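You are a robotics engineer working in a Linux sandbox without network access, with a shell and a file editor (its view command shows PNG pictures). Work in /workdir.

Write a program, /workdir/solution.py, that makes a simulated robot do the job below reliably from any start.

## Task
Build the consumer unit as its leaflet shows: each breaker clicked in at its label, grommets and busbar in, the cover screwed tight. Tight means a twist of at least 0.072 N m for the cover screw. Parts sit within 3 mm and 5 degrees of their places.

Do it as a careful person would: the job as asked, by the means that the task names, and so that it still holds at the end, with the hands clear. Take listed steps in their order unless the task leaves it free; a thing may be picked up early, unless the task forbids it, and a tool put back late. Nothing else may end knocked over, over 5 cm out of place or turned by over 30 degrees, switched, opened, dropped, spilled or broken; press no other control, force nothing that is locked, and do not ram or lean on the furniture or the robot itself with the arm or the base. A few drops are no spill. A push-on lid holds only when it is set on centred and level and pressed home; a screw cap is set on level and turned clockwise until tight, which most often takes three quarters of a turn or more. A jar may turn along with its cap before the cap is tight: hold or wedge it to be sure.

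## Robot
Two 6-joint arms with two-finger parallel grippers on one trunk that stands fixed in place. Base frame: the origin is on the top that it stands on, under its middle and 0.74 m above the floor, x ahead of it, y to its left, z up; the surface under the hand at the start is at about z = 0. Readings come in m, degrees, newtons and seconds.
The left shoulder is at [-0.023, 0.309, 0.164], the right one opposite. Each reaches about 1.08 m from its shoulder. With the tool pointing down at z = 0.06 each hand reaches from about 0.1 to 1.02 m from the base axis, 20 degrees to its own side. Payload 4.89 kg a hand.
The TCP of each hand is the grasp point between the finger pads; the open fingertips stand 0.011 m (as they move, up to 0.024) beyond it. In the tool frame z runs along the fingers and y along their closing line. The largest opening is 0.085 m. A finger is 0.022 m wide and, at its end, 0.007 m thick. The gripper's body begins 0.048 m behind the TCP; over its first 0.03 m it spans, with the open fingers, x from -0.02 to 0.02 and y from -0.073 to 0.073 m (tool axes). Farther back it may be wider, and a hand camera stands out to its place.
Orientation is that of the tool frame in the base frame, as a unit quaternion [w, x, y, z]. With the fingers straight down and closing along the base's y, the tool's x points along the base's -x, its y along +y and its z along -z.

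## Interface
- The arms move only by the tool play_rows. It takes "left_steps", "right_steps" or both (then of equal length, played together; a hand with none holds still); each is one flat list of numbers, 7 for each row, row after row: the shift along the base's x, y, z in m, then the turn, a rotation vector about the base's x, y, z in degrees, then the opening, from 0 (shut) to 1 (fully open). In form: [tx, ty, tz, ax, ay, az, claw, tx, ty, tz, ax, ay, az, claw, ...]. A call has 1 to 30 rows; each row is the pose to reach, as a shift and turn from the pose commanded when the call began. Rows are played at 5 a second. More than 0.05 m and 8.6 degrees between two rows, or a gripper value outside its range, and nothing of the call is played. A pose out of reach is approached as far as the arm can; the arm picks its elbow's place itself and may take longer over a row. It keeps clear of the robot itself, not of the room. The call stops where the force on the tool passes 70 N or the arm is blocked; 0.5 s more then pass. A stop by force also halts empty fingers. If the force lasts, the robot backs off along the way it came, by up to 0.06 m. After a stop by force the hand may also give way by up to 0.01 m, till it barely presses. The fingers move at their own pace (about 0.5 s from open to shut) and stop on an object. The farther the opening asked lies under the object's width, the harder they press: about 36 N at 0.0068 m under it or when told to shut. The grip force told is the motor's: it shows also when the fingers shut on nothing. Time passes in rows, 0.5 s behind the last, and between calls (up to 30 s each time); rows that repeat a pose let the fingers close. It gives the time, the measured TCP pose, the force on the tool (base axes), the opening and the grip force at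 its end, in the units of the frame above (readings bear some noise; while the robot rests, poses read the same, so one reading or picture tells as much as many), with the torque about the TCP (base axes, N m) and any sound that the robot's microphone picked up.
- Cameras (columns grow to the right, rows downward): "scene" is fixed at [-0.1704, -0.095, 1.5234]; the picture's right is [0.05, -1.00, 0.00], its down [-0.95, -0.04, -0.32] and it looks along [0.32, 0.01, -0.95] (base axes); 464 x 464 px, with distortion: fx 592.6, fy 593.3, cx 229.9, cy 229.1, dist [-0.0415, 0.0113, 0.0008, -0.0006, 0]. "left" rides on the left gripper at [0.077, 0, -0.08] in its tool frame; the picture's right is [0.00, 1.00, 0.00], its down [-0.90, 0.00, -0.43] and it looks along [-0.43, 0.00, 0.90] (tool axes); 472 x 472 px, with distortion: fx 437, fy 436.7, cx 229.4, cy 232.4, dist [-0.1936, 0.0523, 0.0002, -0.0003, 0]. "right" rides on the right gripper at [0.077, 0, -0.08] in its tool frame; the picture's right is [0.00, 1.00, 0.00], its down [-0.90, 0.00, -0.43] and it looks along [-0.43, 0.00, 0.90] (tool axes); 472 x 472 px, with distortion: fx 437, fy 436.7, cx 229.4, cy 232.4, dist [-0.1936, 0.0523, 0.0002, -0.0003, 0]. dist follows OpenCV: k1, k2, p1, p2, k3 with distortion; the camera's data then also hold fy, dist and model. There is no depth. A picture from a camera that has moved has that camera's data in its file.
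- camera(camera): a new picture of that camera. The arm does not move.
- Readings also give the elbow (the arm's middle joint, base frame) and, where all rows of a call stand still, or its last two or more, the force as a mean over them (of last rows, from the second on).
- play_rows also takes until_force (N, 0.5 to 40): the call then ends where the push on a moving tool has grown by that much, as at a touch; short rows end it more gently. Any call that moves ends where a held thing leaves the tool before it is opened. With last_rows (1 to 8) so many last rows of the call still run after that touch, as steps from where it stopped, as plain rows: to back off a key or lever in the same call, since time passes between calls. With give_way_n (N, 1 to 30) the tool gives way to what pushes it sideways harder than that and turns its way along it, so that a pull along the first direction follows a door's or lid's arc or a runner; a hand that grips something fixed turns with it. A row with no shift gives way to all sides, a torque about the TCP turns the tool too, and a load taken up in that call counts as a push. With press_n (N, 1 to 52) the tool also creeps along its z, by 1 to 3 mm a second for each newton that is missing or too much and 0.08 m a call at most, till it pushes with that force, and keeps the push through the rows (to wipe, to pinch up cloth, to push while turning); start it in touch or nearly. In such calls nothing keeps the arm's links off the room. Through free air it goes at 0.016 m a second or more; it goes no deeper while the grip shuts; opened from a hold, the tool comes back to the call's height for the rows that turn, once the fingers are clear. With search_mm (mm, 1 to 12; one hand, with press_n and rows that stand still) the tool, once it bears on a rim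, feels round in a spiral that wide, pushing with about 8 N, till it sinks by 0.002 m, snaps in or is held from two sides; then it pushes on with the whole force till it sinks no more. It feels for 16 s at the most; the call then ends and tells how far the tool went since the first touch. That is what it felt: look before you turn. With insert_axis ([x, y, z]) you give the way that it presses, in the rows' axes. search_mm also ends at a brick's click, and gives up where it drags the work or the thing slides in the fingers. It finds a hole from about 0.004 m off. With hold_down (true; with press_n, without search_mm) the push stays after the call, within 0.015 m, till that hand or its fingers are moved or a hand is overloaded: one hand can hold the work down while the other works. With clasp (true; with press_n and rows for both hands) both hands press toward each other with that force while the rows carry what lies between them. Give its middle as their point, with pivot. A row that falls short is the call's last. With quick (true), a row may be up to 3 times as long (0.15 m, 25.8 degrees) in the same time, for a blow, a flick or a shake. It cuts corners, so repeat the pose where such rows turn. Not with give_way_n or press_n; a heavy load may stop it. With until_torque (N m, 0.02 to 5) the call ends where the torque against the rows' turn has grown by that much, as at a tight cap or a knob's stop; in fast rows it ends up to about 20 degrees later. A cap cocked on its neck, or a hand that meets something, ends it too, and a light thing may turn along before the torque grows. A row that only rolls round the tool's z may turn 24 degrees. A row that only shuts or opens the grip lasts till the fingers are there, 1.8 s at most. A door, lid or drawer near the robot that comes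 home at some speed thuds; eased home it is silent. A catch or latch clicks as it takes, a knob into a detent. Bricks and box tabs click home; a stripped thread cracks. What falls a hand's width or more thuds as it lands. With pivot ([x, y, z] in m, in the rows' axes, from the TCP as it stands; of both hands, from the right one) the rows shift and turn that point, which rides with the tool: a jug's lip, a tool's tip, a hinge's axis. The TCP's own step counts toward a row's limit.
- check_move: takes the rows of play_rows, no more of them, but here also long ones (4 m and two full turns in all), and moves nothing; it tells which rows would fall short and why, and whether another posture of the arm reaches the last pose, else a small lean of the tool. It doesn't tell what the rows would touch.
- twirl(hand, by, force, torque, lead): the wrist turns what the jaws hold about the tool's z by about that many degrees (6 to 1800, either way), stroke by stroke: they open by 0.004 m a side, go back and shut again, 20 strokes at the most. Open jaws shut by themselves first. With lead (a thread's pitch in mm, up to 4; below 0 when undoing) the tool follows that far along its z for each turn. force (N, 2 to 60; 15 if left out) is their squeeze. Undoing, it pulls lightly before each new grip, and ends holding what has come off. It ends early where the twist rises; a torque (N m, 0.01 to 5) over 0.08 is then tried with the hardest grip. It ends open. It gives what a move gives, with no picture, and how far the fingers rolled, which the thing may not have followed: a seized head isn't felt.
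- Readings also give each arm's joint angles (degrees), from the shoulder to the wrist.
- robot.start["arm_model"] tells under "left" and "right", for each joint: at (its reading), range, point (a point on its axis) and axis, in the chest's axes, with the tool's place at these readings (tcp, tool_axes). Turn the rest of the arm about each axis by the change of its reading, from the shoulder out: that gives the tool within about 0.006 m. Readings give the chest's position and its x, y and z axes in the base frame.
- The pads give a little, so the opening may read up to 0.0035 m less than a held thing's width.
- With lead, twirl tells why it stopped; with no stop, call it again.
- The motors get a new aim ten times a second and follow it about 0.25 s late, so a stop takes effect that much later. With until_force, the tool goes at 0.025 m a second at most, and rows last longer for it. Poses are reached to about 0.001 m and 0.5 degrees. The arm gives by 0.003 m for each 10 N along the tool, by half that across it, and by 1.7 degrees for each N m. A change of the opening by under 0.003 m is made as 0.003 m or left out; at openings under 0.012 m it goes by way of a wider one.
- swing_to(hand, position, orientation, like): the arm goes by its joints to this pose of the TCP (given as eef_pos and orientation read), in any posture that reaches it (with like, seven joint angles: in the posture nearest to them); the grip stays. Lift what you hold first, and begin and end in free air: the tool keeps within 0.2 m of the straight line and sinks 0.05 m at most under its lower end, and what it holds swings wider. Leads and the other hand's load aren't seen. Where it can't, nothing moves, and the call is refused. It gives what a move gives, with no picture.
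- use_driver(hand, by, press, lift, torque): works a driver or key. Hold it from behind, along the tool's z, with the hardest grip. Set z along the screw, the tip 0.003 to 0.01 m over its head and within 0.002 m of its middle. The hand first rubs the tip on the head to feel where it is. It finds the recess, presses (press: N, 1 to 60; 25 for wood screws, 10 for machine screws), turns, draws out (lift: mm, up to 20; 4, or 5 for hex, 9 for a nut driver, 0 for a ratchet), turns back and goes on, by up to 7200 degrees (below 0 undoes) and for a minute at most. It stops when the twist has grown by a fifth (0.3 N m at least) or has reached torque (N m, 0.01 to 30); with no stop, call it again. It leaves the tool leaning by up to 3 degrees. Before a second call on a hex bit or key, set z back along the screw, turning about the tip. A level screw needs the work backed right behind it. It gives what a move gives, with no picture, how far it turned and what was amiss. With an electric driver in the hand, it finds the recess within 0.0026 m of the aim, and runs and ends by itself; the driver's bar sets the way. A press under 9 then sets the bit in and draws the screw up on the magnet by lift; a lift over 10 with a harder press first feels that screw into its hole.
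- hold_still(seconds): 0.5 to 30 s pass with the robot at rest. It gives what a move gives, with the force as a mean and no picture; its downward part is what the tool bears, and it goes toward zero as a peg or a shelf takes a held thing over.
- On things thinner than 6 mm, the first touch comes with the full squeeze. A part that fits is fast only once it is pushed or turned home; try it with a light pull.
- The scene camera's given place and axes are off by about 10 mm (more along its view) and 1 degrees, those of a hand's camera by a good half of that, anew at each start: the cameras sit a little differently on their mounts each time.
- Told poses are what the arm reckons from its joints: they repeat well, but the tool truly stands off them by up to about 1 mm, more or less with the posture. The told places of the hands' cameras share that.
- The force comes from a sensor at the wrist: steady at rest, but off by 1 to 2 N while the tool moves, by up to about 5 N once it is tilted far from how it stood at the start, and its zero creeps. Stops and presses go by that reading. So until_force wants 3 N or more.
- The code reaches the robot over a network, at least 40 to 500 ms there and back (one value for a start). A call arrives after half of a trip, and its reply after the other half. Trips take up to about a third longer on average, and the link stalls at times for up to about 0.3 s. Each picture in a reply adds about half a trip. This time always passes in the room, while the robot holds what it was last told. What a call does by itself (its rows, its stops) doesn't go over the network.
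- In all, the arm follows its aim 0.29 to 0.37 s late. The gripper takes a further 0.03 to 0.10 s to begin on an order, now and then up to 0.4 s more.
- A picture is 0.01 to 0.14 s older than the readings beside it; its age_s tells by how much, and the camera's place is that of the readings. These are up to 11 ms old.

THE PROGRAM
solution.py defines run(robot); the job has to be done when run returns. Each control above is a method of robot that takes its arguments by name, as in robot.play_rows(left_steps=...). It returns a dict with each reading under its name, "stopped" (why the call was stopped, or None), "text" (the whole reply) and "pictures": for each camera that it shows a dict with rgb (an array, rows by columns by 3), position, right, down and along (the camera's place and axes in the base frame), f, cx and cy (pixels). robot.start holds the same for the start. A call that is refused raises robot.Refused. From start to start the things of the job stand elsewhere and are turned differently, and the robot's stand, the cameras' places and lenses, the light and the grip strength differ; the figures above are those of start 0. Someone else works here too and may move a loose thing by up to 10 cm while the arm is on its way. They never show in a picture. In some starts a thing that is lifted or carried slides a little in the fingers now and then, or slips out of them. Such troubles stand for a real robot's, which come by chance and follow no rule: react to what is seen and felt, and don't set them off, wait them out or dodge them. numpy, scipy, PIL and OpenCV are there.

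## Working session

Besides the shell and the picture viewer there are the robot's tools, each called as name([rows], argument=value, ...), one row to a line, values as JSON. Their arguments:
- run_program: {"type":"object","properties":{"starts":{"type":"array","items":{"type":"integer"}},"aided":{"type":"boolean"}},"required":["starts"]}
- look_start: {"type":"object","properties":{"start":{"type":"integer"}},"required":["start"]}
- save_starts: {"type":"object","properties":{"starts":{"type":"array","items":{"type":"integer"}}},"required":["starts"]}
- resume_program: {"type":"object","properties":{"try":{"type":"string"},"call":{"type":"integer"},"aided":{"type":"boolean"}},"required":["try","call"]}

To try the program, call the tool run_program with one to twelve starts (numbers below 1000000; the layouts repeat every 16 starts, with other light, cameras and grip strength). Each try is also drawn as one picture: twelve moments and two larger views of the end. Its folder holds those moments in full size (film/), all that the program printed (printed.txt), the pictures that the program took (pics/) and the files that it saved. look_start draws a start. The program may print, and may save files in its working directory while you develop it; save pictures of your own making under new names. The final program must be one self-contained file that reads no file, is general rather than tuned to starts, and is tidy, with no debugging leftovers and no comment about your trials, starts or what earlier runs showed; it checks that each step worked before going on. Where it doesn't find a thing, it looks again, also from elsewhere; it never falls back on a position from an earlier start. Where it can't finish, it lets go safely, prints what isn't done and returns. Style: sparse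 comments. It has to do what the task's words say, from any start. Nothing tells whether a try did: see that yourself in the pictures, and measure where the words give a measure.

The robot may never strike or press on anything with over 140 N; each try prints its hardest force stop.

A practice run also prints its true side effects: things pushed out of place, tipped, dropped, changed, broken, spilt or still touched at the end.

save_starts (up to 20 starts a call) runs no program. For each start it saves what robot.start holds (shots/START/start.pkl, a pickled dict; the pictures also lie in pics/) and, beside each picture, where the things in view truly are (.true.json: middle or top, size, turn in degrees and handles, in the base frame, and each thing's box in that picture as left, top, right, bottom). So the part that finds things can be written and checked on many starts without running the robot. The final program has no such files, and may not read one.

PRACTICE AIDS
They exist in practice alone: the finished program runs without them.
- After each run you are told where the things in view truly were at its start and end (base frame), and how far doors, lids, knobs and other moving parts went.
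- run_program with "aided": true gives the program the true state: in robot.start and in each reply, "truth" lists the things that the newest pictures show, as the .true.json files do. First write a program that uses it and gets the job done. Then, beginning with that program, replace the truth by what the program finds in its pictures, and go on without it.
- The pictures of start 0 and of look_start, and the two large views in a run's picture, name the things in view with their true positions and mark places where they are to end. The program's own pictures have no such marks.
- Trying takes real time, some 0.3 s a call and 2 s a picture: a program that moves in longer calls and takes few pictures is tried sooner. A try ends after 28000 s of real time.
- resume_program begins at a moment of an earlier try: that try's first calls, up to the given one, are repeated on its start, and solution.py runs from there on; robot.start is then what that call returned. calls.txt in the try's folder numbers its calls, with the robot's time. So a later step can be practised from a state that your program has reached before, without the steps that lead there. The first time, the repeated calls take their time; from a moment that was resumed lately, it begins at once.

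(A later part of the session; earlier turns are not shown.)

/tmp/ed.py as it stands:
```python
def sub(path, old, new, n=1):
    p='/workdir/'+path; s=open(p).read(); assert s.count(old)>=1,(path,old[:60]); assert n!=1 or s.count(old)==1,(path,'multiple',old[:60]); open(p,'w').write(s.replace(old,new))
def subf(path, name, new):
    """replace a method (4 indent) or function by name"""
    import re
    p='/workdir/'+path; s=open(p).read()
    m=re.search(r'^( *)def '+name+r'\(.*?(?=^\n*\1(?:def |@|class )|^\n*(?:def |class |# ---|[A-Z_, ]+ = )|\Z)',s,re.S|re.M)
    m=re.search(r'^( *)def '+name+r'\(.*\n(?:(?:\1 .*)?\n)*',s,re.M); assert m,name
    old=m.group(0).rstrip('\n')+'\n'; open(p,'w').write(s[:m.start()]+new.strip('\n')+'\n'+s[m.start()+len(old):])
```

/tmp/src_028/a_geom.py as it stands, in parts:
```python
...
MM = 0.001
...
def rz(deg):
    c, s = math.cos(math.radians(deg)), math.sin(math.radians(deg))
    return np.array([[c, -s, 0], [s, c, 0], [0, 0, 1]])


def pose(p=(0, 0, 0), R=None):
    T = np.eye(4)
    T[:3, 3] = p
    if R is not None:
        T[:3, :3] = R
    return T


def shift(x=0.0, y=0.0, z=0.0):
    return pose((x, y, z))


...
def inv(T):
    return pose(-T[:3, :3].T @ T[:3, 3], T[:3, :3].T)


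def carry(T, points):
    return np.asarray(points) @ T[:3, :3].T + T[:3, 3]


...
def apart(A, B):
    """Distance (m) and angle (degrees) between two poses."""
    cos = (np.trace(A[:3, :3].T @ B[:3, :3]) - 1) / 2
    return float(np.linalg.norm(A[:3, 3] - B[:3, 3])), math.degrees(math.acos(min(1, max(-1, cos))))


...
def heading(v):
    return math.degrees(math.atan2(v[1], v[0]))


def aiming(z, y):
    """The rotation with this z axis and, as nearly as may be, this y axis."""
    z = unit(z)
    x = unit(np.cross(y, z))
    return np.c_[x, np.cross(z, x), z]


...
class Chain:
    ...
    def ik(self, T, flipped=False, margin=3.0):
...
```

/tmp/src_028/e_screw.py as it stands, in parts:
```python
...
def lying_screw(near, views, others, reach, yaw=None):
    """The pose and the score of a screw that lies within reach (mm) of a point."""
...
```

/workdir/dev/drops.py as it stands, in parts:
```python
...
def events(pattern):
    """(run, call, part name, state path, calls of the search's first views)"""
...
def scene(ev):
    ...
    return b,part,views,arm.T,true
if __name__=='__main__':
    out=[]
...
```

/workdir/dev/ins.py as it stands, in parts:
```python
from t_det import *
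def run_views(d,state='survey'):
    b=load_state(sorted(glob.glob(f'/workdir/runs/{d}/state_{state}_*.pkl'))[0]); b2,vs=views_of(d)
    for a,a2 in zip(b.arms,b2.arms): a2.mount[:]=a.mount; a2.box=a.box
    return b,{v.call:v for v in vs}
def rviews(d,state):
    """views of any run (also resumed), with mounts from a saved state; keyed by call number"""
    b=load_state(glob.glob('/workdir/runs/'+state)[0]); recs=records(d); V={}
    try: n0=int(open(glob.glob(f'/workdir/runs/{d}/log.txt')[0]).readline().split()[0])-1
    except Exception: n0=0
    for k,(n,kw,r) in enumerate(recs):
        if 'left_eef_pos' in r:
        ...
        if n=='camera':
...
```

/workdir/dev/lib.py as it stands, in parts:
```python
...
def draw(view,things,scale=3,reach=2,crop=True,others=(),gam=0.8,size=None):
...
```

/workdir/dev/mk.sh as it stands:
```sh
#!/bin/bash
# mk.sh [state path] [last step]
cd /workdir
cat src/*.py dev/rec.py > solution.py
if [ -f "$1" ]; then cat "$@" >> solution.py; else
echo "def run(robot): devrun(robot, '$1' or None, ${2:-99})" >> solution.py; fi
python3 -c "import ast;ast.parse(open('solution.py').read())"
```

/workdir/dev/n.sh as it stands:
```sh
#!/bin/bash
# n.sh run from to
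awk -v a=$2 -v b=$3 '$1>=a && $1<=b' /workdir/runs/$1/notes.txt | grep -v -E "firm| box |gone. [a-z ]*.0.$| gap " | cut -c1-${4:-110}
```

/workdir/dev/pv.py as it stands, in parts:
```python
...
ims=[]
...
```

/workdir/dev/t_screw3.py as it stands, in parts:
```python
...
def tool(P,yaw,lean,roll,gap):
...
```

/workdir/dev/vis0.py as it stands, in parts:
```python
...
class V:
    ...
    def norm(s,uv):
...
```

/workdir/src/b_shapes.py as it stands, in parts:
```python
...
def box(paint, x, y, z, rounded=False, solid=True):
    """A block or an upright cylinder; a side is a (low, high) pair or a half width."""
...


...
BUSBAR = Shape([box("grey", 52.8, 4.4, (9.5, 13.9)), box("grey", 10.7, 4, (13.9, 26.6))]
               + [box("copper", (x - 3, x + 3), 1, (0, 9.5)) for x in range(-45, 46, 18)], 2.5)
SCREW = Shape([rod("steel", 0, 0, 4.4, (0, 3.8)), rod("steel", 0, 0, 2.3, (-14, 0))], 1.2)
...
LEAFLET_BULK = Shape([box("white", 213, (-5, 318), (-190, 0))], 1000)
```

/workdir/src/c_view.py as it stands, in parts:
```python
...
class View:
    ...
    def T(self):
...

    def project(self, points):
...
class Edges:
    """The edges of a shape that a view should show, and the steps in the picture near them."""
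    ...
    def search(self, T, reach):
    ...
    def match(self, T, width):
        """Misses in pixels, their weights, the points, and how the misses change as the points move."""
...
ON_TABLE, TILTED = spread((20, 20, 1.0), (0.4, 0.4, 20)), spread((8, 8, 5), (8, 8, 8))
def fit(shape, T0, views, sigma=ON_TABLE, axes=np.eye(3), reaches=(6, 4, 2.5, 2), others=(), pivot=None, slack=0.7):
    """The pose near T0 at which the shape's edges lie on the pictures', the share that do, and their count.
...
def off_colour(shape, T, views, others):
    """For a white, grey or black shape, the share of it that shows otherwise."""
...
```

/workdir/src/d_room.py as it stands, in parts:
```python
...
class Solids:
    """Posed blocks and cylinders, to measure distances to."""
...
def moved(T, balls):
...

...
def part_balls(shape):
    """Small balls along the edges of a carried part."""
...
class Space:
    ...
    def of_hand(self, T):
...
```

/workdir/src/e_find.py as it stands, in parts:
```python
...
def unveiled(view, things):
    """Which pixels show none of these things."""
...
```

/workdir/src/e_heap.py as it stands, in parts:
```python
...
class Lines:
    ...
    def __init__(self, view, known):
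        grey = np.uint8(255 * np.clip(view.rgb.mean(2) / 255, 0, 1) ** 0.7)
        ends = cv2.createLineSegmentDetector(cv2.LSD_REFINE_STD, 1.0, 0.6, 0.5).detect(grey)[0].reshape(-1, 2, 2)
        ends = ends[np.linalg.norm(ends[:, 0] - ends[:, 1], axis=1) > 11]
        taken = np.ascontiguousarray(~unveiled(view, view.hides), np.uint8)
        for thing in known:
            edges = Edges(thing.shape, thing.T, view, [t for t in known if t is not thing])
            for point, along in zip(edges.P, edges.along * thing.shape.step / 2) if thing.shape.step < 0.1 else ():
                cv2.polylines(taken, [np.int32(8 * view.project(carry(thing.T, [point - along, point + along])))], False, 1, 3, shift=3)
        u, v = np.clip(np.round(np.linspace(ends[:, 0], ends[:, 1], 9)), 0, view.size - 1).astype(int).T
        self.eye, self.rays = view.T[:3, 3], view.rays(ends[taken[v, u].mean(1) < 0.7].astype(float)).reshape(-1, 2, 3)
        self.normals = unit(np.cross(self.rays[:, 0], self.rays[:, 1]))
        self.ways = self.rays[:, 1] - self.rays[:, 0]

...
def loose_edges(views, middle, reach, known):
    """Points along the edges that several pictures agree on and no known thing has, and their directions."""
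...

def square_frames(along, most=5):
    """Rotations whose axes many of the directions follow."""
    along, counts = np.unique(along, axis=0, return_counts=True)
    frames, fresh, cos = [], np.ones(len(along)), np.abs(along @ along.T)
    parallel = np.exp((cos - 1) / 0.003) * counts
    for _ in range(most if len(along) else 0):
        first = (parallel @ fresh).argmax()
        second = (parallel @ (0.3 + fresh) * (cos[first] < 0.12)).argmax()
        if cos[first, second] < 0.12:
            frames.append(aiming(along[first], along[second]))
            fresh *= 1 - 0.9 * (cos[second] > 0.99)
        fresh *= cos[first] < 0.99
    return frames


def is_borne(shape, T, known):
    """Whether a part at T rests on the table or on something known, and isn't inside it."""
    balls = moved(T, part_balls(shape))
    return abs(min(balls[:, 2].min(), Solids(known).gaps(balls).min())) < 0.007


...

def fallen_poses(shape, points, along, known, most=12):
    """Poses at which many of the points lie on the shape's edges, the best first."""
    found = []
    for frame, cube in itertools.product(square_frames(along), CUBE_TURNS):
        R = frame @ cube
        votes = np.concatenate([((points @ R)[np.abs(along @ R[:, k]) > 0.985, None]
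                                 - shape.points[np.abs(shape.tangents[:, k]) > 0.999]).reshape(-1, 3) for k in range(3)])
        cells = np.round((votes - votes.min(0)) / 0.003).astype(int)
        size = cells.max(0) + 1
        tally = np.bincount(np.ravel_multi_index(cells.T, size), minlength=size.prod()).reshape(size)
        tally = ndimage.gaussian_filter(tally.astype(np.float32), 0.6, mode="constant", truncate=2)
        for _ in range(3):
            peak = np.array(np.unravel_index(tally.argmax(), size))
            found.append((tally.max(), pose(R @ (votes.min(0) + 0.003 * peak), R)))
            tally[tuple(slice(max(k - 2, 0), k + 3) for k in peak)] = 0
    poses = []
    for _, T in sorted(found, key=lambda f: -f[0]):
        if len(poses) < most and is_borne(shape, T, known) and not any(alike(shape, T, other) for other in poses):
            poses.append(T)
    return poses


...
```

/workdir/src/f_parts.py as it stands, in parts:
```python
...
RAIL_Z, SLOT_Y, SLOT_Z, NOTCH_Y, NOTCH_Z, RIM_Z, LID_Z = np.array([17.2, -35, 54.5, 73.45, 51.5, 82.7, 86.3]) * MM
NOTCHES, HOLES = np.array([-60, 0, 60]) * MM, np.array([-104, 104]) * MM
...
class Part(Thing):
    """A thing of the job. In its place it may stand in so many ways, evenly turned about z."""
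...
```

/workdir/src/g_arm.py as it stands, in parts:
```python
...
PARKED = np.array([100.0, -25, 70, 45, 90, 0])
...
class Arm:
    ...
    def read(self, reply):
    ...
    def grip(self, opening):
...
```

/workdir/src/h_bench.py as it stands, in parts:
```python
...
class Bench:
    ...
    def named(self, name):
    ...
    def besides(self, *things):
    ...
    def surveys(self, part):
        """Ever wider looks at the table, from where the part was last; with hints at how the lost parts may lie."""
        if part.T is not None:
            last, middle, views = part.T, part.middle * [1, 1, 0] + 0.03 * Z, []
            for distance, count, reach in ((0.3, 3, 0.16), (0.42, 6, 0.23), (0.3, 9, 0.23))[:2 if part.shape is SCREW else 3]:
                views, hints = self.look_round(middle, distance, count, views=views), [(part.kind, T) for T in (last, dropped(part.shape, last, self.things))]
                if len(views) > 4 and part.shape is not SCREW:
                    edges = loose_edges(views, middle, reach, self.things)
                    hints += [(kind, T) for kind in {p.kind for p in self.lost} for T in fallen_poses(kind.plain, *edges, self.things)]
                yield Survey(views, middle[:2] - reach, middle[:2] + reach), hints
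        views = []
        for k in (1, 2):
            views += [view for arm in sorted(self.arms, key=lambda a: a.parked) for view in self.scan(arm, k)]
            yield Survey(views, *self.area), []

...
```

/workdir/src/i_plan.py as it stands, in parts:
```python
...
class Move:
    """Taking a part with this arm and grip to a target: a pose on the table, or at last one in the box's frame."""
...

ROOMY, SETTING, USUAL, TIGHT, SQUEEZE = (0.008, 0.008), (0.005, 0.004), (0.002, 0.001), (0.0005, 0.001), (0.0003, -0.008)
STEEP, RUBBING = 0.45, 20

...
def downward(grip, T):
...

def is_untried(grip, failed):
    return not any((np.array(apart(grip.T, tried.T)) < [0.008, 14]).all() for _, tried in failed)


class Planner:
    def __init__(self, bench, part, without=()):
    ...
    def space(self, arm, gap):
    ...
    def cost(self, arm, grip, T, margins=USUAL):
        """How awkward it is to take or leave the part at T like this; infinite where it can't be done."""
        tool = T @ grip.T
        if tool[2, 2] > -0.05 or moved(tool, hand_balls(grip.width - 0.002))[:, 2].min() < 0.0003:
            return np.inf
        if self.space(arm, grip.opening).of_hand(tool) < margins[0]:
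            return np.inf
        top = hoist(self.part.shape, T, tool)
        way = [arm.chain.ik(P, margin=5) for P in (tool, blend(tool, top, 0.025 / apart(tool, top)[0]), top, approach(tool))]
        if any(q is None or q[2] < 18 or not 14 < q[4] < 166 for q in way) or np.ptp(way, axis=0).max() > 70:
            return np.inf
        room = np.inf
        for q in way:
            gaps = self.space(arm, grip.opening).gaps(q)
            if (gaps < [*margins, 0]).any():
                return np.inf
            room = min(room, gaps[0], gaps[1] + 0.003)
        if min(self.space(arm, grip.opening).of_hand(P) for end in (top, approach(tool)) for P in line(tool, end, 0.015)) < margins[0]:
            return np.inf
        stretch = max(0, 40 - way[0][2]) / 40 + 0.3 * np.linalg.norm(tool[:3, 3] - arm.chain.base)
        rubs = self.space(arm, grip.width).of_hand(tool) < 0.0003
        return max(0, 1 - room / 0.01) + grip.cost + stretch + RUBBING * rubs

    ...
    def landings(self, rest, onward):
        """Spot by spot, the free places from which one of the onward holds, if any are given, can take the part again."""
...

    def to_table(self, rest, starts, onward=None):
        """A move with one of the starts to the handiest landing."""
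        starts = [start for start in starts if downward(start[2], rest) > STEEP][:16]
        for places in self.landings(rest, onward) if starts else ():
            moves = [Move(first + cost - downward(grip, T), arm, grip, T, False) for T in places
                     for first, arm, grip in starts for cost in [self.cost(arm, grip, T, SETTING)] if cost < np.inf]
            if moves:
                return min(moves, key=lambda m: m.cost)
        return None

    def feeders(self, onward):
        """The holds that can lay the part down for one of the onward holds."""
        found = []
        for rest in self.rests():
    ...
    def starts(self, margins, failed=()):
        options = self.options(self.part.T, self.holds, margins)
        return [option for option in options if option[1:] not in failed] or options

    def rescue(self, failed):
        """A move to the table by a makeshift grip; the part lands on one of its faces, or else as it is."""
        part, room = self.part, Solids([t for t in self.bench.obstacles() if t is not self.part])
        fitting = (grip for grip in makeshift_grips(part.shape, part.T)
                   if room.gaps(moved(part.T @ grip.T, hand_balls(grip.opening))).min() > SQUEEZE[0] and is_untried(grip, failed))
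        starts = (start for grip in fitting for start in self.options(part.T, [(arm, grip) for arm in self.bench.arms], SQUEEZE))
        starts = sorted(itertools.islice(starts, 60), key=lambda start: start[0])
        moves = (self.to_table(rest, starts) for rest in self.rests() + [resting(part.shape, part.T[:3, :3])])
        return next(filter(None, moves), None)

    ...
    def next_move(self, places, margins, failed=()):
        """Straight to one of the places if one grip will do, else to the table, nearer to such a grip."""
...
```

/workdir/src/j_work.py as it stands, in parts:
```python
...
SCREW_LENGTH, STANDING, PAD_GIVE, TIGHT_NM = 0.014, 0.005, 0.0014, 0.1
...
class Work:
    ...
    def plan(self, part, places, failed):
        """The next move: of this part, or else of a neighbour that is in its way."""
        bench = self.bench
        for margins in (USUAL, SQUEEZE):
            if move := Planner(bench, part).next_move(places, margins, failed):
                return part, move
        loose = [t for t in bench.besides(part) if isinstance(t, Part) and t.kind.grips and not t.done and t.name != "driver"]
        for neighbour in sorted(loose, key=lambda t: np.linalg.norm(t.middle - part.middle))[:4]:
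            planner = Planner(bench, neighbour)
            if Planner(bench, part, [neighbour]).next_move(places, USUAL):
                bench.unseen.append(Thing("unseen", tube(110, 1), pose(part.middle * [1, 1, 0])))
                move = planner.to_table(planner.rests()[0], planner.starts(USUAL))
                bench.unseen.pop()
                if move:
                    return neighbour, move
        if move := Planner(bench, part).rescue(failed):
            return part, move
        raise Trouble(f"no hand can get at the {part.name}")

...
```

```bash
cd /workdir && export OMP_NUM_THREADS=1 OPENBLAS_NUM_THREADS=1; cp -r src /tmp/src_034_shove; python3 - <<'E'
exec(open('/tmp/ed.py').read())
import re
s=open('src/i_plan.py').read()
s=re.sub(r'    def shove\(self.*?(?=    def next_move)','',s,flags=re.S)
s=s.replace('''def is_untried(grip, failed):
    return not any((np.array(apart(grip.T, tried.T)) < [0.008, 14]).all() for _, tried in failed)


''','').replace(''' and is_untried(grip, failed))''','''
                   and not any((np.array(apart(grip.T, tried.T)) < [0.008, 14]).all() for _, tried in failed))''')
open('src/i_plan.py','w').write(s)
s=open('src/f_parts.py').read()
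s=re.sub(r'def rakes\(.*?(?=class Kind)','',s,flags=re.S); open('src/f_parts.py','w').write(s)
sub('src/i_plan.py','''ROOMY, SETTING, USUAL, TIGHT, SQUEEZE = (0.008, 0.008), (0.005, 0.004), (0.002, 0.001), (0.0005, 0.001), (0.0003, -0.008)
''','''# Least clearances, to the room and to the robot. The hand's model has room to spare, so the last ones may still do.
ROOMY, SETTING, USUAL, TIGHT = (0.008, 0.008), (0.005, 0.004), (0.002, 0.001), (0.0005, 0.001)
SQUEEZE, BOLD = (0.0003, -0.003), (-0.006, -0.008)
''')
sub('src/i_plan.py','''        room = np.inf
        for q in way:
            gaps = self.space(arm, grip.opening).gaps(q)
            if (gaps < [*margins, 0]).any():
                return np.inf
            room = min(room, gaps[0], gaps[1] + 0.003)
''','''        gaps = np.inf
        for q in way:
            gaps = np.minimum(gaps, self.space(arm, grip.opening).gaps(q))
            if (gaps < [*margins, 0]).any():
                return np.inf
''')
sub('src/i_plan.py','''        rubs = self.space(arm, grip.width).of_hand(tool) < 0.0003
        return max(0, 1 - room / 0.01) + grip.cost + stretch + RUBBING * rubs''','''        rubs = self.space(arm, grip.width).of_hand(tool) < min(0.0003, margins[0])
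        tightness = max(0, 1 - min(gaps[0], gaps[1] + 0.003) / 0.01) + np.maximum(-gaps[:2], 0) @ [500, 1000]
        return tightness + grip.cost + stretch + RUBBING * rubs''')
sub('src/i_plan.py','''if option[1:] not in failed] or options
''','''if option[1:] not in failed] or [o for o in options if failed.count(o[1:]) < 3]
''')
sub('src/j_work.py','''        if move := Planner(bench, part).rescue(failed):
            return part, move
''','''        planner = Planner(bench, part)
        if move := part.shape is not SCREW and planner.rescue(failed) or planner.next_move(places, BOLD, failed):
            return part, move
''')
E
cd dev; cat > t_sh.py <<'E'
from ins import *
np.set_printoptions(suppress=True,precision=3,linewidth=170)
b,V=rviews('034_start64','034_start64/state_13*')
p=Part('screw',24); p.T,s=lying_screw(np.array([.174,.471,.003]),[V[402],V[405]],b.things,12); b.things.append(p); T0=p.T
for a in b.arms: a.q=PARKED; a.stalls=[]
for da in (0,-8,8):
    c=p.middle*[1,1,0]; p.T=pose(c,rz(da))@pose(-c)@T0
    t=time.time(); th,m=Work(b).plan(p,[shift(x, 0, LID_Z + STANDING) for x in HOLES],[]); tool=p.T@m.grip.T
    print(m.arm.name,m.cost,m.grip.opening,heading(-tool[:3,2]),tool[2,2],m.arm.space(m.grip.opening,without=[p]).gaps(m.arm.chain.ik(tool)),time.time()-t)
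    print([(round(c,1),a.name,round(heading(-(p.T@g.T)[:3,2]))) for c,a,g in Planner(b,p).starts(BOLD)[:8]])
E
python3 t_sh.py
```

```text
left 11.480657199735273 0.026600000000000002 -39.00000000000003 -0.6427876096865394 [-0.004 -0.001  0.001] 3.365927219390869
[(np.float64(5.2), 'left', -39), (np.float64(5.5), 'right', -39), (np.float64(8.1), 'left', -39), (np.float64(8.2), 'left', -39), (np.float64(8.4), 'right', -39), (np.float64(8.5), 'right', -39), (np.float64(10.4), 'right', -24), (np.float64(10.4), 'right', -24)]
right 8.405439369582398 0.026600000000000002 -17.00000000000002 -0.8660254037844387 [ 0.006 -0.001  0.001] 2.040959596633911
[(np.float64(5.8), 'right', -17), (np.float64(5.8), 'right', -17), (np.float64(7.2), 'right', -17), (np.float64(7.2), 'right', -17), (np.float64(7.3), 'left', -47), (np.float64(7.7), 'left', -47), (np.float64(11.5), 'left', -47), (np.float64(11.7), 'right', -47)]
right 8.732565434103222 0.026600000000000002 -16.000000000000014 -0.8660254037844388 [ 0.007 -0.001  0.001] 2.044114589691162
[(np.float64(4.4), 'left', -1), (np.float64(5.2), 'left', -1), (np.float64(5.6), 'right', -16), (np.float64(5.6), 'right', -16), (np.float64(5.9), 'left', -1), (np.float64(6.7), 'left', -1), (np.float64(6.9), 'left', -46), (np.float64(7.1), 'right', -16)]
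```

```bash
cd /workdir && export OMP_NUM_THREADS=1 OPENBLAS_NUM_THREADS=1; python3 - <<'E'
exec(open('/tmp/ed.py').read())
subf('src/i_plan.py','to_table','''
    def to_table(self, rest, starts, onward=None):
        """A move to the handiest landing with one of the starts, one of the best if it can be."""
        starts = [start for start in starts if downward(start[2], rest) > STEEP][:16]
        good = sum(start[0] < starts[0][0] + 2.5 for start in starts)
        for some in filter(None, (starts[:good], starts[good:])):
            for places in self.landings(rest, onward):
                moves = [Move(first + cost - downward(grip, T), arm, grip, T, False) for T in places
                         for first, arm, grip in some for cost in [self.cost(arm, grip, T, SETTING)] if cost < np.inf]
                if moves:
                    return min(moves, key=lambda m: m.cost)
        return None
''')
E
cd dev; python3 t_sh.py | grep -v '^\['; python3 t_plan.py 0 1 2 3 4 5 6 7 > /tmp/o1 2>&1 & python3 t_plan.py 8 9 10 11 12 13 14 15 > /tmp/o2 2>&1; wait; cat /tmp/o1 /tmp/o2
```

```text
left 7.117990849275797 0.026600000000000002 -39.00000000000002 -0.5000000000000001 [-0.003  0.003  0.001] 3.665621280670166
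right 8.405439369582398 0.026600000000000002 -17.00000000000002 -0.8660254037844387 [ 0.006 -0.001  0.001] 1.9940576553344727
right 8.732565434103222 0.026600000000000002 -16.000000000000014 -0.8660254037844388 [ 0.007 -0.001  0.001] 2.0127718448638916
0 grom:l grom:l grom:l main:r90:r60:r eart:r60:r oven:r25:r hob :r sock:r fan :r ligh:r blan:l busb:lx20(2.6) cove:l driver:r 12 11 25 s
1 grom:l25:l grom:l grom:r main:rz90:l60:r eart:l90:r45:l oven:r hob :r sock:r fan :r ligh:r blan:r busb:rx cove:l driver:r 12 11 33 s
2 grom:r grom:l grom:l main:r60:r eart:r45:r oven:l hob :r sock:r fan :r ligh:r blan:l busb:rx20(2.6) cove:l driver:r 12 11 20 s
3 grom:l grom:l grom:l main:lz90:r60:r eart:lz90:l60:l oven:r hob :r sock:r fan :r ligh:r blan:r busb:lx20(2.6) cove:l driver:r 12 11 37 s
4 grom:l grom:l45:l grom:r main:r60:r eart:r90:l60:l oven:r hob :r sock:r fan :l ligh:r blan:l busb:rx cove:l driver:r 12 11 31 s
5 grom:l25:r grom:l grom:l main:r90:r60:r eart:l90:r45:r oven:r hob :r sock:r fan :r ligh:r blan:l busb:rx cove:l driver:r 12 11 38 s
6 grom:r grom:l grom:r45:l main:r90:l45:r eart:r90:r25:r oven:r hob :r sock:r fan :l ligh:r blan:l busb:rx20(2.6) cove:l driver:r 12 11 38 s
7 grom:r grom:l grom:l main:r90:l45:r eart:l60:r oven:r hob :r sock:r fan :l ligh:r blan:r busb:lx cove:l driver:r 12 11 58 s
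8 grom:r grom:l grom:l main:l60:l eart:r60:r oven:l hob :r sock:r fan :r ligh:r blan:l busb:rx90:rx35(4.0) cove:l driver:r 12 11 15 s
9 grom:l grom:r grom:l main:r60:l eart:l60:r oven:l hob :r sock:r fan :r ligh:r blan:l busb:rx90:rx35(4.0) cove:l driver:r 12 11 19 s
10 grom:l grom:r grom:l25:l main:r90:r60:r eart:r oven:l hob :r sock:r fan :r ligh:r blan:r busb:rx cove:l driver:r 12 11 23 s
11 grom:l grom:r grom:r main:r90:l45:r eart:r45:r oven:r hob :r sock:r fan :l ligh:r blan:l busb:rx35(4.2) cove:l driver:r 12 11 26 s
12 grom:l grom:l45:l grom:l main:r eart:l45:r oven:r25:r hob :r sock:r fan :r ligh:r blan:r busb:rx35(4.1) cove:l driver:r 12 11 27 s
13 grom:l grom:l grom:l main:rz90:r60:r eart:l60:r oven:l hob :r sock:r fan :r ligh:r blan:l busb:rx cove:l driver:r 12 11 31 s
14 grom:r25:r grom:r grom:r main:r eart:lz90:l45:r oven:r45:l hob :r sock:r fan :rx25:l ligh:r blan:r busb:lx cove:r driver:r 11 11 30 s
15 grom:r25:l grom:l grom:l main:r eart:l60:r oven:l hob :r sock:l fan :r ligh:r blan:l busb:rx cove:l driver:r 12 11 22 s
```

```bash
cd /workdir && ls runs/034_start64/state_13* && dev/mk.sh '034_start64/state_13*'
```

```text
runs/034_start64/state_13_398.pkl
```

resume_program(try="034_start64", call=398, aided=true)

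```text
start 64: the program ran to its end; ended at 1503 s after 116 calls; force stops 0; side effects: none; picture: runs/035_start64/film.png
truly, at the start (base frame, m): comb busbar middle [0.121, 0.03, 0.014], turned 97.0 degrees; cable grommet middle [0.248, 0.208, 0.015], turned -46.0 degrees; cable grommet middle [0.084, 0.134, 0.015], turned -62.0 degrees; cable grommet middle [0.175, 0.102, 0.015], turned 36.0 degrees; consumer unit cover middle [0.376, 0.268, 0.013], turned -92.0 degrees; main switch middle [0.485, -0.407, 0.018], turned 166.0 degrees; earth leakage breaker middle [0.183, -0.152, 0.018], turned 86.0 degrees; oven breaker middle [0.184, -0.325, 0.041], turned -94.0 degrees; hob breaker middle [0.436, -0.18, 0.041], turned -83.0 degrees; socket breaker middle [0.371, -0.32, 0.041], turned -82.0 degrees; fan breaker middle [0.188, -0.236, 0.041], turned -96.0 degrees; lighting breaker middle [0.303, -0.24, 0.041], turned -104.0 degrees; blanking piece middle [0.235, -0.376, 0.036], turned -106.0 degrees; electric cross screwdriver middle [0.492, -0.271, 0.159], turned -72.0 degrees; way bar (green end pushed in: it drives in; red: o middle [0.488, -0.273, 0.108], slid to 0.005 (shut -0.005, open 0.005); electric cross screwdriver shaft middle [0.493, -0.271, 0.055], turned to 0.0 degrees (shut 0.0, open 360.0)
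truly, at the end (base frame, m): consumer unit cover middle [0.355, -0.015, 0.09], turned -90.0 degrees; main switch middle [0.355, 0.057, 0.058], turned -90.0 degrees; earth leakage breaker middle [0.355, 0.021, 0.058], turned -90.0 degrees; oven breaker middle [0.355, -0.006, 0.058], turned -90.0 degrees; hob breaker middle [0.355, -0.024, 0.058], turned -90.0 degrees; socket breaker middle [0.355, -0.042, 0.058], turned -90.0 degrees; fan breaker middle [0.355, -0.06, 0.058], turned -90.0 degrees; lighting breaker middle [0.355, -0.078, 0.058], turned -90.0 degrees; blanking piece middle [0.355, -0.096, 0.053], turned -90.0 degrees; cover screw middle [0.355, -0.119, 0.081], turned 166.0 degrees
truly, parts that move: way bar (green end pushed in: it drives in; red: o slides from -5 (shut) to 5 (open) mm: 5 at the start, 5 to 5 on the way, 5 at the end; electric cross screwdriver shaft turns from 0 (shut) to 360 (open) degrees: 0 at the start, 0 to 0.1 on the way, 0.1 at the end
```

```bash
cd /workdir && dev/n.sh 035_start64 398 520 120 | grep -v -E "free|probe"; export OMP_NUM_THREADS=1; cd dev; python3 pv.py 034_start57:339,342,345,357 2>&1 | tail -1; grep camera ../runs/034_start57/log.txt | awk '$1>330 && $1<365{printf "%s ",$1}'
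```

```text
398 == 14 screw 1 0 0
405 speck [0.17, 0.47, 0.0] 0.77
405 plan screw left False 10.98 0.64
409 locate screw 0.77 [0.0, 0.0, 0.0] 0.0 
412 locate screw 0.84 [-0.4, 1.4, 0.0] 0.0 
418 down [0.9, -0.72, -1.0] 0.36
424 set [0.33, 0.52, 0.5]
430 speck [0.32, 0.23, 0.0] 0.77
430 plan screw left True 0.99 1.0
433 locate screw 0.85 [0.0, 0.0, 0.0] 0.0 
436 locate screw 0.91 [1.2, -2.2, 0.0] 0.0 
439 down [0.29, 0.11, -0.66] 0.37
447 level -1.13 toward [0.0, -0.98]
455 == 15 screw 2 1277 94
459 speck [0.13, 0.24, 0.0] 0.77
459 plan screw right True 1.08 1.0
462 locate screw 0.85 [0.0, 0.0, 0.0] 0.0 
465 locate screw 0.91 [-0.6, -1.0, 0.0] 0.0 
470 down [-0.02, 0.03, -1.06] 0.14
478 level -0.0137 toward [0.0, 0.98]
485 == 16 tightening 1365 146
485 plan driver right True 0.33 1.0
487 locate driver 0.58 [0.34, -1.7, 0.04] 2.67 
490 locate driver 0.58 [-0.24, 2.34, -0.92] 1.26 
490 down [0.11, 1.34, 0.26] 1.46
494 in hand 0.59 [-0.12, -0.32, 0.99] [0.22, 0.03, 0.3]
496 drive the twist has grown click [0.6, 1.3, -16.0]
500 in hand 0.62 [0.53, -0.61, 0.26] [0.16, 0.16, -0.06]
502 drive the twist has grown click [-1.3, -1.0, -16.6]
506 in hand 0.61 [-0.01, 0.3, 0.31] [-0.05, -0.02, 0.08]
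507 home [1.0, -0.3, 52.5]
510 home [-2.07, 0.75, -0.87]
512 == DONE 1496 233 27 128
335 337 339 342 345 355 357 360 363 
```

```bash
cd /workdir/dev && export OMP_NUM_THREADS=1 OPENBLAS_NUM_THREADS=1; cat > t_b2.py <<'E'
from drops import *
def last_pose(ev,b,part,tool):
    L=open(f'/workdir/runs/{ev[0]}/notes.txt').read().split('\n')
    drop=[l for l in L if ' DROP ' in l and int(l.split()[0])<=ev[1]]
    cands=[tool@inv(g.T) for g in part.kind.grips if g.final]
    if drop and ev[1]-int(drop[-1].split()[0])<4:
        p=carry(b.box.T,np.array(eval(drop[-1][drop[-1].index('['):]))*MM)
        return min(cands,key=lambda T:np.linalg.norm(T[:3,3]-p))
    return cands[0]
def cases(pattern):
    for ev in events(pattern):
        b,part,views,tool,true=scene(ev)
        if true and part.name!='cover':
            part.T=last_pose(ev,b,part,tool); yield ev,b,part,views,true
def replay(b,part,views):
    class Stop(Exception): pass
    n=[0]
    def look_round(point,distance,count,others=(),views_=None,**k):
        if count>len(views): raise Stop
        n[0]=count; return views[:count]
    def scan(*a): raise Stop
    b.look_round=look_round; b.scan=scan
    try: b.search(part); return n[0],True
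    except (Stop,Trouble): return n[0],False
if __name__=='__main__':
  only=sys.argv[3:]
  for k,ev in enumerate(events(sys.argv[1])):
    if (k%2!=int(sys.argv[2]) and sys.argv[2]!='2') or (only and str(ev[1]) not in only): continue
    b,part,views,tool,true=scene(ev)
    if not true or part.name=='cover': continue
    part.T=last_pose(ev,b,part,tool); t=time.time(); n,ok=replay(b,part,views)
    err=min(np.linalg.norm(p.middle-true['centre']) for p in [part]+b.named(part.name))
    print(ev[0][9:],ev[1],ev[2][:8],(carry(inv(b.box.T),true['centre'])/MM).round(),true['tilt'],len(views),'|',n,'OK' if ok and err<.008 else 'FALSE' if ok else 'miss','%.0f mm %.0f s'%(err/MM,time.time()-t),[p.name for p in b.lost if p is not part],flush=True)
E
timeout 570 python3 t_b2.py '033*' 0 > /tmp/o1 2>&1 & timeout 570 python3 t_b2.py '033*' 1 > /tmp/o2 2>&1; wait; sort /tmp/o1 /tmp/o2
```

```text
48 125 grommet [-120. -216.    5.] 90 3 | 3 OK 1 mm 4 s []
48 258 grommet [-176. -365.   15.] 0 3 | 3 OK 2 mm 4 s []
48 335 earth le [ 140. -168.   18.] 90 3 | 3 OK 2 mm 4 s []
48 416 hob brea [95. 38. 93.] 58 6 | 6 OK 2 mm 19 s []
48 471 socket b [174.  38.  41.] 0 3 | 3 OK 1 mm 5 s []
48 506 fan brea [45.  1. 59.] 0 6 | 3 OK 1 mm 3 s []
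48 563 blanking [81.  1. 54.] 0 6 | 3 OK 2 mm 3 s []
48 600 busbar [ 47. -81.  93.] 136 6 | 6 miss 25 mm 13 s []
48 94 grommet [-224. -107.   15.] 0 3 | 3 OK 1 mm 4 s []
49 332 busbar [  67. -105.    5.] 90 3 | 3 OK 2 mm 3 s []
50 139 main swi [   7. -219.   18.] 90 3 | 3 OK 1 mm 4 s []
50 260 socket b [210.  32.   9.] 90 3 | 3 OK 1 mm 3 s []
50 346 lighting [64.  0. 59.] 0 9 | 3 OK 1 mm 2 s []
50 392 blanking [82.  0. 54.] 0 9 | 3 OK 2 mm 3 s []
51 80 grommet [49. 25. 30.] 0 6 | 6 miss 125 mm 20 s []
52 289 lighting [ 65. -37.  75.] 80 6 | 6 OK 1 mm 16 s []
52 377 busbar [  14. -135.   30.] 0 6 | 3 OK 2 mm 3 s []
53 256 hob brea [10. -1. 59.] 0 9 | 3 OK 2 mm 3 s []
53 296 socket b [131.  25.  53.] 0 6 | 3 OK 2 mm 3 s []
53 356 lighting [ 64. -19.  60.] 7 6 | 6 OK 1 mm 19 s []
53 423 busbar [ 19. -36.  68.] 0 6 | 3 OK 2 mm 3 s []
54 229 grommet [-68.  24.  24.] 95 6 | 6 OK 7 mm 16 s []
54 82 grommet [-68.  24.  24.] 95 3 | 3 miss 109 mm 3 s []
56 163 earth le [-34.   1.  58.] 0 6 | 3 OK 1 mm 3 s []
56 198 oven bre [ 59. -21.  60.] 7 6 | 6 OK 1 mm 19 s []
56 347 busbar [ 48. -40.  79.] 111 3 | 3 miss 120 mm 3 s []
```

```bash
cd /workdir/dev && export OMP_NUM_THREADS=1 OPENBLAS_NUM_THREADS=1; cat > t_b3.py <<'E'
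from t_b2 import *
rows=[]
for spec in sys.argv[1:]:
    d,c=spec.split(':')
    ev=next(e for e in events(d) if e[1]==int(c)); b,part,views,tool,true=scene(ev); known=b.besides(part); C=np.array(true['centre'])
    middle=last_pose(ev,b,part,tool)[:3,3]*[1,1,0]+.03*Z
    P,A=loose_edges(views[:6],middle,.23,known); near=np.linalg.norm(P-C,axis=1)<np.linalg.norm(part.shape.bounds[1]-part.shape.centre)+.003
    print(spec,len(P),near.sum(),np.unique(A[near].round(2),axis=0).tolist())
    for T in fallen_poses(part.kind.plain,P,A,known):
        T2,s,n=fit(part.kind.plain,T,views[:6],TILTED,reaches=(8,6,4,3,2,2),others=known); print('  %.0f %.0f %.2f'%(np.linalg.norm(carry(T,part.shape.centre)-C)/MM,np.linalg.norm(carry(T2,part.shape.centre)-C)/MM,s),is_borne(part.shape,T2,known),end=';')
    print(); ims=[]
    for v in views[:6]:
        uv=v.project(C); h=.07*v.f[0]/np.linalg.norm(C-v.T[:3,3]); s=130/h
        im=cv2.warpAffine(bgr(v),np.array([[s,0,130-uv[0]*s],[0,s,130-uv[1]*s]]),(260,260),flags=cv2.INTER_CUBIC)
        for p in (v.project(P)-uv)*s+130: cv2.circle(im,tuple(map(int,p)),1,(0,0,255),-1)
        ims.append(im)
    while len(ims)<6: ims.append(0*ims[0])
    rows.append(np.hstack(ims))
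cv2.imwrite('/workdir/v/a.png',np.vstack(rows))
E
python3 t_b3.py 033_start48:600 033_start51:80 033_start54:229
```

```text
033_start48:600 636 180 [[-0.76, -0.42, 0.5], [-0.75, -0.35, 0.56], [-0.74, -0.36, 0.58], [-0.73, -0.33, 0.6], [-0.73, -0.3, 0.61], [-0.73, -0.29, 0.62], [-0.72, -0.27, 0.63], [-0.71, -0.27, 0.65], [-0.7, -0.28, 0.66], [-0.01, -1.0, 0.03], [0.01, 1.0, -0.03], [0.1, -0.97, 0.2], [0.64, 0.23, -0.73], [0.69, 0.27, -0.67], [0.7, 0.27, -0.66], [0.71, 0.27, -0.65], [0.71, 0.3, -0.64], [0.71, 0.31, -0.63], [0.72, 0.27, -0.64], [0.72, 0.35, -0.6], [0.73, 0.35, -0.59], [0.76, 0.42, -0.5]]
  33 33 0.38 True;  28 28 0.35 True;  30 30 0.40 True;  35 35 0.30 True;  25 25 0.43 True;  31 32 0.31 True;  42 43 0.37 True;  45 44 0.37 True;  40 40 0.35 True;  31 31 0.31 True;  19 18 0.40 True;  31 32 0.33 True;
033_start51:80 6316 126 [[-0.23, 0.2, -0.95], [-0.15, 0.96, 0.25], [-0.08, 1.0, 0.03], [-0.07, 1.0, 0.06], [-0.05, 1.0, -0.0], [-0.04, 1.0, 0.02], [-0.03, 1.0, -0.01], [-0.03, 1.0, 0.08], [0.03, -1.0, -0.05], [0.03, -0.99, 0.14], [0.03, 0.82, -0.57], [0.04, -1.0, -0.02], [0.06, -1.0, -0.04], [0.06, -1.0, 0.05], [0.06, -1.0, 0.06], [0.06, -0.97, 0.23], [0.08, -1.0, -0.02], [0.37, 0.3, -0.88]]
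  172 171 0.47 True;  176 176 0.48 True;  173 173 0.53 True;  173 173 0.54 True;  281 282 0.62 True;  278 279 0.57 True;  215 213 0.45 True;  280 280 0.56 True;  252 251 0.31 True;  255 256 0.40 True;  257 257 0.41 True;  251 249 0.38 True;
033_start54:229 415 72 [[-0.92, 0.32, 0.25], [-0.92, 0.33, 0.23], [-0.91, 0.32, 0.27], [-0.32, -0.94, 0.11], [-0.25, -0.97, 0.05], [0.3, 0.94, -0.18], [0.31, 0.94, -0.11], [0.33, 0.92, -0.22], [0.34, 0.9, -0.27], [0.92, -0.32, -0.25], [0.93, -0.32, -0.16]]
  2 2 0.71 True;  3 7 0.74 True;  4 7 0.74 True;  3 2 0.70 True;  3 5 0.72 True;  4 3 0.70 True;  185 188 0.36 True;  205 207 0.47 False;  1 2 0.70 True;  3 7 0.74 True;  187 190 0.37 False;  209 208 0.37 False;
```

View /workdir/v/a.png

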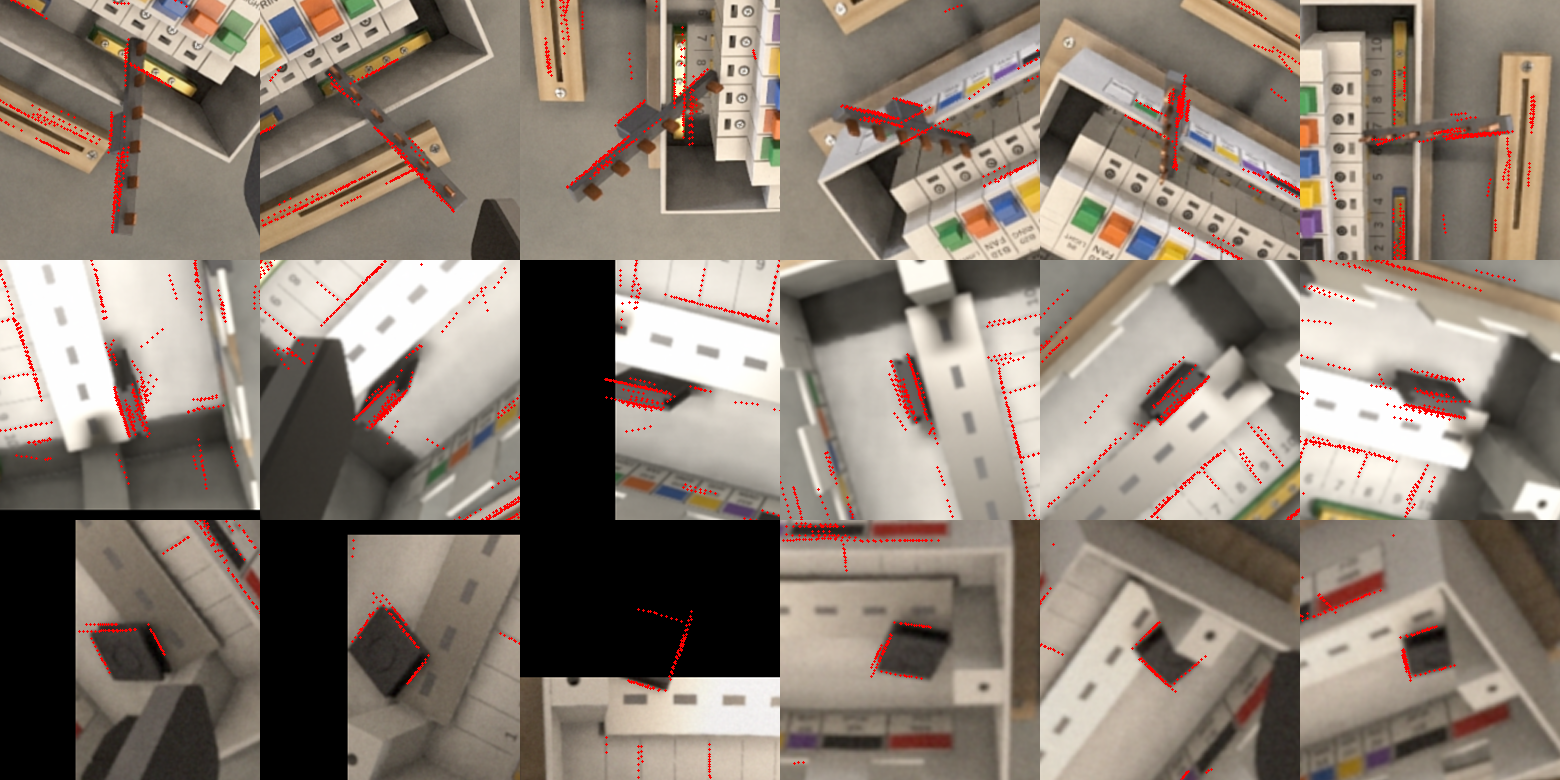

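```bash
cd /workdir && export OMP_NUM_THREADS=1 OPENBLAS_NUM_THREADS=1; python3 - <<'E'
exec(open('/tmp/ed.py').read())
sub('src/e_heap.py','''~unveiled(view, view.hides), np.uint8)''','''~unveiled(view, view.hides + [t for t in known if t.shape is LEAFLET_BULK]), np.uint8)''')
sub('src/e_heap.py','''if thing.shape.step < 0.1 else ():''','''if thing.shape.step < 0.1 else ():''')
subf('src/e_heap.py','square_frames','''
def square_frames(along, most=5):
    """Rotations whose axes many of the directions follow; the chief directions are also tried on their own."""
    along, counts = np.unique(along, axis=0, return_counts=True)
    frames, fresh, cos = [], np.ones(len(along)), np.abs(along @ along.T)
    parallel = np.exp((cos - 1) / 0.003) * counts
    for k in range(most if len(along) else 0):
        first = (parallel @ fresh).argmax()
        second = (parallel @ (0.3 + fresh) * (cos[first] < 0.12)).argmax()
        frames += [aiming(along[first], Z + 0.01 * X) @ rz(a) for a in (0, 22, 45, 68) if k < 3]
        if cos[first, second] < 0.12:
            frames.append(aiming(along[first], along[second]))
            fresh *= 1 - 0.9 * (cos[second] > 0.99)
        fresh *= cos[first] < 0.99
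    return frames
''')
sub('src/e_heap.py','''    balls = moved(T, part_balls(shape))
    return abs(min(balls[:, 2].min(), Solids(known).gaps(balls).min())) < 0.007''','''    balls = moved(T, part_balls(shape))
    return abs(min(balls[:, 2].min(), Solids([t for t in known if t.shape is not LEAFLET_BULK]).gaps(balls).min())) < 0.007''')
sub('src/e_heap.py','''def fallen_poses(shape, points, along, known, most=12):
    """Poses at which many of the points lie on the shape's edges, the best first."""
    found = []
''','''def fallen_poses(shape, points, along, known, views):
    """Poses at which many of the points lie on the shape's edges, and that the views bear out best."""
    def shown(T):
        matches = [e.search(T, 5).match(T, 4)[1].sum() - 0.35 * e.weight.sum() for v in views if len(e := Edges(shape, T, v, known))]
        return sum(matches)

    found = []
''')
sub('src/e_heap.py','''if len(poses) < most and''','''if len(poses) < 120 and''')
sub('src/e_heap.py','''            poses.append(T)
    return poses''','''            poses.append(T)
    return sorted(poses, key=shown)[-12:]''')
sub('src/h_bench.py','*edges, self.things)]','*edges, self.things, views)]')
E
cd dev; sed -i 's/fallen_poses(part.kind.plain,P,A,known)/fallen_poses(part.kind.plain,P,A,known,views[:6])[::-1]/; s/^    print(); ims=\[\]/    print(time.process_time()); ims=[]/; s/,np.unique(A\[near\].round(2),axis=0).tolist())/)/' t_b3.py; python3 t_b3.py 033_start48:600 033_start51:80 033_start54:229 033_start48:416 033_start52:289
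```

```text
033_start48:600 601 180
  21 19 0.55 True;  13 13 0.50 True;  110 114 0.57 True;  109 110 0.44 True;  123 127 0.60 True;  19 18 0.40 True;  30 30 0.38 True;  16 15 0.40 True;  37 37 0.46 True;  137 140 0.44 True;  126 127 0.43 True;  138 140 0.52 True;14.801029703
033_start51:80 1570 134
  3 2 0.64 True;  72 72 0.49 True;  88 90 0.51 True;  74 73 0.54 True;  76 76 0.43 True;  70 69 0.56 True;  3 2 0.62 True;  81 80 0.42 True;  82 83 0.42 True;  84 84 0.45 True;  77 76 0.43 True;  78 77 0.40 True;29.479509567
033_start54:229 397 77
  1 2 0.71 True;  196 196 0.41 True;  8 7 0.73 True;  4 7 0.73 True;  9 7 0.73 True;  4 7 0.74 True;  5 7 0.72 True;  5 4 0.76 True;  5 7 0.73 True;  204 204 0.35 True;  10 2 0.71 True;  3 7 0.74 True;38.328039675
033_start48:416 1128 786
  2 2 0.79 True;  34 34 0.52 True;  2 2 0.79 True;  10 7 0.53 True;  13 14 0.43 True;  9 13 0.38 True;  20 18 0.45 True;  20 20 0.38 True;  16 16 0.35 True;  12 11 0.37 True;  21 20 0.41 True;  16 17 0.37 True;51.304882247
033_start52:289 1190 565
  2 1 0.74 True;  5 1 0.74 True;  34 34 0.52 True;  59 59 0.35 True;  50 50 0.36 True;  20 19 0.40 True;  71 71 0.34 True;  62 62 0.35 True;  69 68 0.36 True;  63 63 0.34 True;  5 5 0.39 True;  70 70 0.34 True;65.624534537
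```

```bash
cd /workdir/dev && export OMP_NUM_THREADS=1 OPENBLAS_NUM_THREADS=1; cat > t_b4.py <<'E'
from t_b2 import *
ev=next(e for e in events('033_start48') if e[1]==600); b,part,views,tool,true=scene(ev); known=b.besides(part); C=np.array(true['centre'])
middle=last_pose(ev,b,part,tool)[:3,3]*[1,1,0]+.03*Z
P,A=loose_edges(views[:6],middle,.23,known); ims=[]
for T in fallen_poses(BUSBAR,P,A,known,views)[::-1][:2]:
    for dx in (0,-18,18,-9,9):
        T2,s,n=fit(BUSBAR,T@shift(dx*MM),views[:6],TILTED,reaches=(8,6,4,3,2,2),others=known); print(dx,'%.0f %.2f'%(np.linalg.norm(carry(T2,BUSBAR.centre)-C)/MM,s),T2[2,:3],is_borne(BUSBAR,T2,known),off_colour(BUSBAR,T2,views,known))
        if dx==0: ims.append(np.hstack([draw(v,[(BUSBAR,T2)],others=known,size=260) for v in views[:6]]))
cv2.imwrite('/workdir/v/a.png',np.vstack(ims))
E
python3 t_b4.py
```

```text
0 19 0.55 [-0.667 -0.21  -0.715] True 0.04141656662665066
-18 37 0.44 [-0.666 -0.15  -0.731] True 0.03460410557184751
18 1 0.71 [-0.668 -0.207 -0.715] True 0.03765060240963856
-9 30 0.38 [-0.66  -0.078 -0.748] True 0.13464359049574656
9 11 0.46 [-0.671 -0.129 -0.731] True 0.1610836003495485
0 13 0.50 [ 0.665 -0.245  0.705] True 0.19308285643194825
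-18 6 0.52 [ 0.669 -0.251  0.699] True 0.22336065573770492
18 31 0.40 [ 0.665 -0.228  0.711] True 0.14765432098765433
-9 2 0.56 [ 0.668 -0.245  0.703] True 0.21176470588235294
9 21 0.46 [ 0.666 -0.244  0.705] True 0.1839223494275759
```

```bash
cd /workdir && export OMP_NUM_THREADS=1 OPENBLAS_NUM_THREADS=1; python3 - <<'E'
exec(open('/tmp/ed.py').read())
sub('src/e_heap.py','''    return sorted(poses, key=shown)[-12:]''','''    poses = sorted(poses, key=shown)[-12:]
    slid = [T @ pose(mm * MM * axis) for T in poses[-4:] for axis in (X, Y, Z) for mm in (-27, -18, -9, 9, 18, 27)]
    return poses + sorted(slid, key=shown)[-3:]''')
sub('src/e_heap.py','''        matches = [e.search(T, 5).match(T, 4)[1].sum() - 0.35 * e.weight.sum() for v in views if len(e := Edges(shape, T, v, known))]
        return sum(matches)
''','''        edges = filter(len, (Edges(shape, T, view, known) for view in views))
        return sum(e.search(T, 5).match(T, 4)[1].sum() - 0.35 * e.weight.sum() for e in edges)
''')
E
cd dev; timeout 570 python3 t_b2.py '033*' 0 600 80 416 289 356 229 198 > /tmp/o1 2>&1 & timeout 570 python3 t_b2.py '033*' 1  600 80 416 289 356 229 198 > /tmp/o2 2>&1; wait; sort /tmp/o1 /tmp/o2; cd ..; dev/n.sh 033_start48 56 66; dev/n.sh 033_start48 146 200 | grep -v locate
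```

```text
48 416 hob brea [95. 38. 93.] 58 6 | 6 OK 2 mm 23 s []
48 600 busbar [ 47. -81.  93.] 136 6 | 6 OK 1 mm 26 s []
51 80 grommet [49. 25. 30.] 0 6 | 6 OK 2 mm 28 s []
52 289 lighting [ 65. -37.  75.] 80 6 | 6 OK 1 mm 25 s []
53 356 lighting [ 64. -19.  60.] 7 6 | 6 OK 1 mm 27 s []
54 229 grommet [-68.  24.  24.] 95 6 | 6 OK 4 mm 24 s []
56 198 oven bre [ 59. -21.  60.] 7 6 | 6 OK 1 mm 27 s []
59 in hand 0.67 [-1.88, -1.87, -0.05] [0.0, -4.5, 0.2]
61 touch [-0.1, -0.4, 16.0] [1.1, -0.8, -1.7]
63 press [0.5, 0.3, 9.7] [3.1, -0.6, 0.3] 
64 TROUBLE stopped in row 3 (left hand): the force on the tool changed by as much as was asked; the c
150 down [0.19, -0.43, 0.35] 0.28
154 in hand 0.54 [-3.4, -0.6, 6.3] [-0.5, -8.2, -0.0]
156 touch [0.5, -0.1, 25.9] [1.0, -0.4, 1.0]
158 press [0.6, -1.6, 24.5] [0.6, -4.2, 6.7] 
160 in hand 0.56 [0.97, -0.23, 0.02] [0.33, 1.02, -0.12]
162 touch [-0.5, -0.0, 25.2] [0.9, -0.5, 0.7]
164 press [0.3, -2.6, 20.7] [-0.2, -7.4, 6.3] 
166 in hand 0.54 [0.31, 0.15, 0.01] [0.35, 0.13, -0.02]
168 touch [-0.0, -0.5, 21.3] [0.7, -0.9, 0.8]
170 press [0.2, -2.6, 16.9] [0.7, -6.0, 7.6] 
172 in hand 0.56 [8.0, 0.4, 3.7] [-0.8, 11.3, 0.0]
174 touch [0.7, 0.3, 15.2] [0.3, -0.3, 1.2]
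176 press [0.5, -0.2, 13.7] [0.8, 0.5, 7.5] 
177 TROUBLE the grommet won't go in
180 in hand 0.6 [-4.1, 0.6, -7.2] [0.3, -9.6, 0.3]
182 set [-0.29, 0.01, 1.82]
184 plan grommet left True 0.27 1.0
190 down [-0.29, 0.32, 0.17] 0.65
194 in hand 0.64 [5.1, -0.3, 0.6] [0.21, -2.65, -0.45]
196 touch [0.2, 0.1, 13.2] [1.0, 0.6, -0.9]
198 press [0.5, 0.4, 3.7] [0.4, 1.5, 2.2] 
200 in hand 0.68 [-0.55, 0.35, -0.05] [-0.62, -0.2, -0.05]
```

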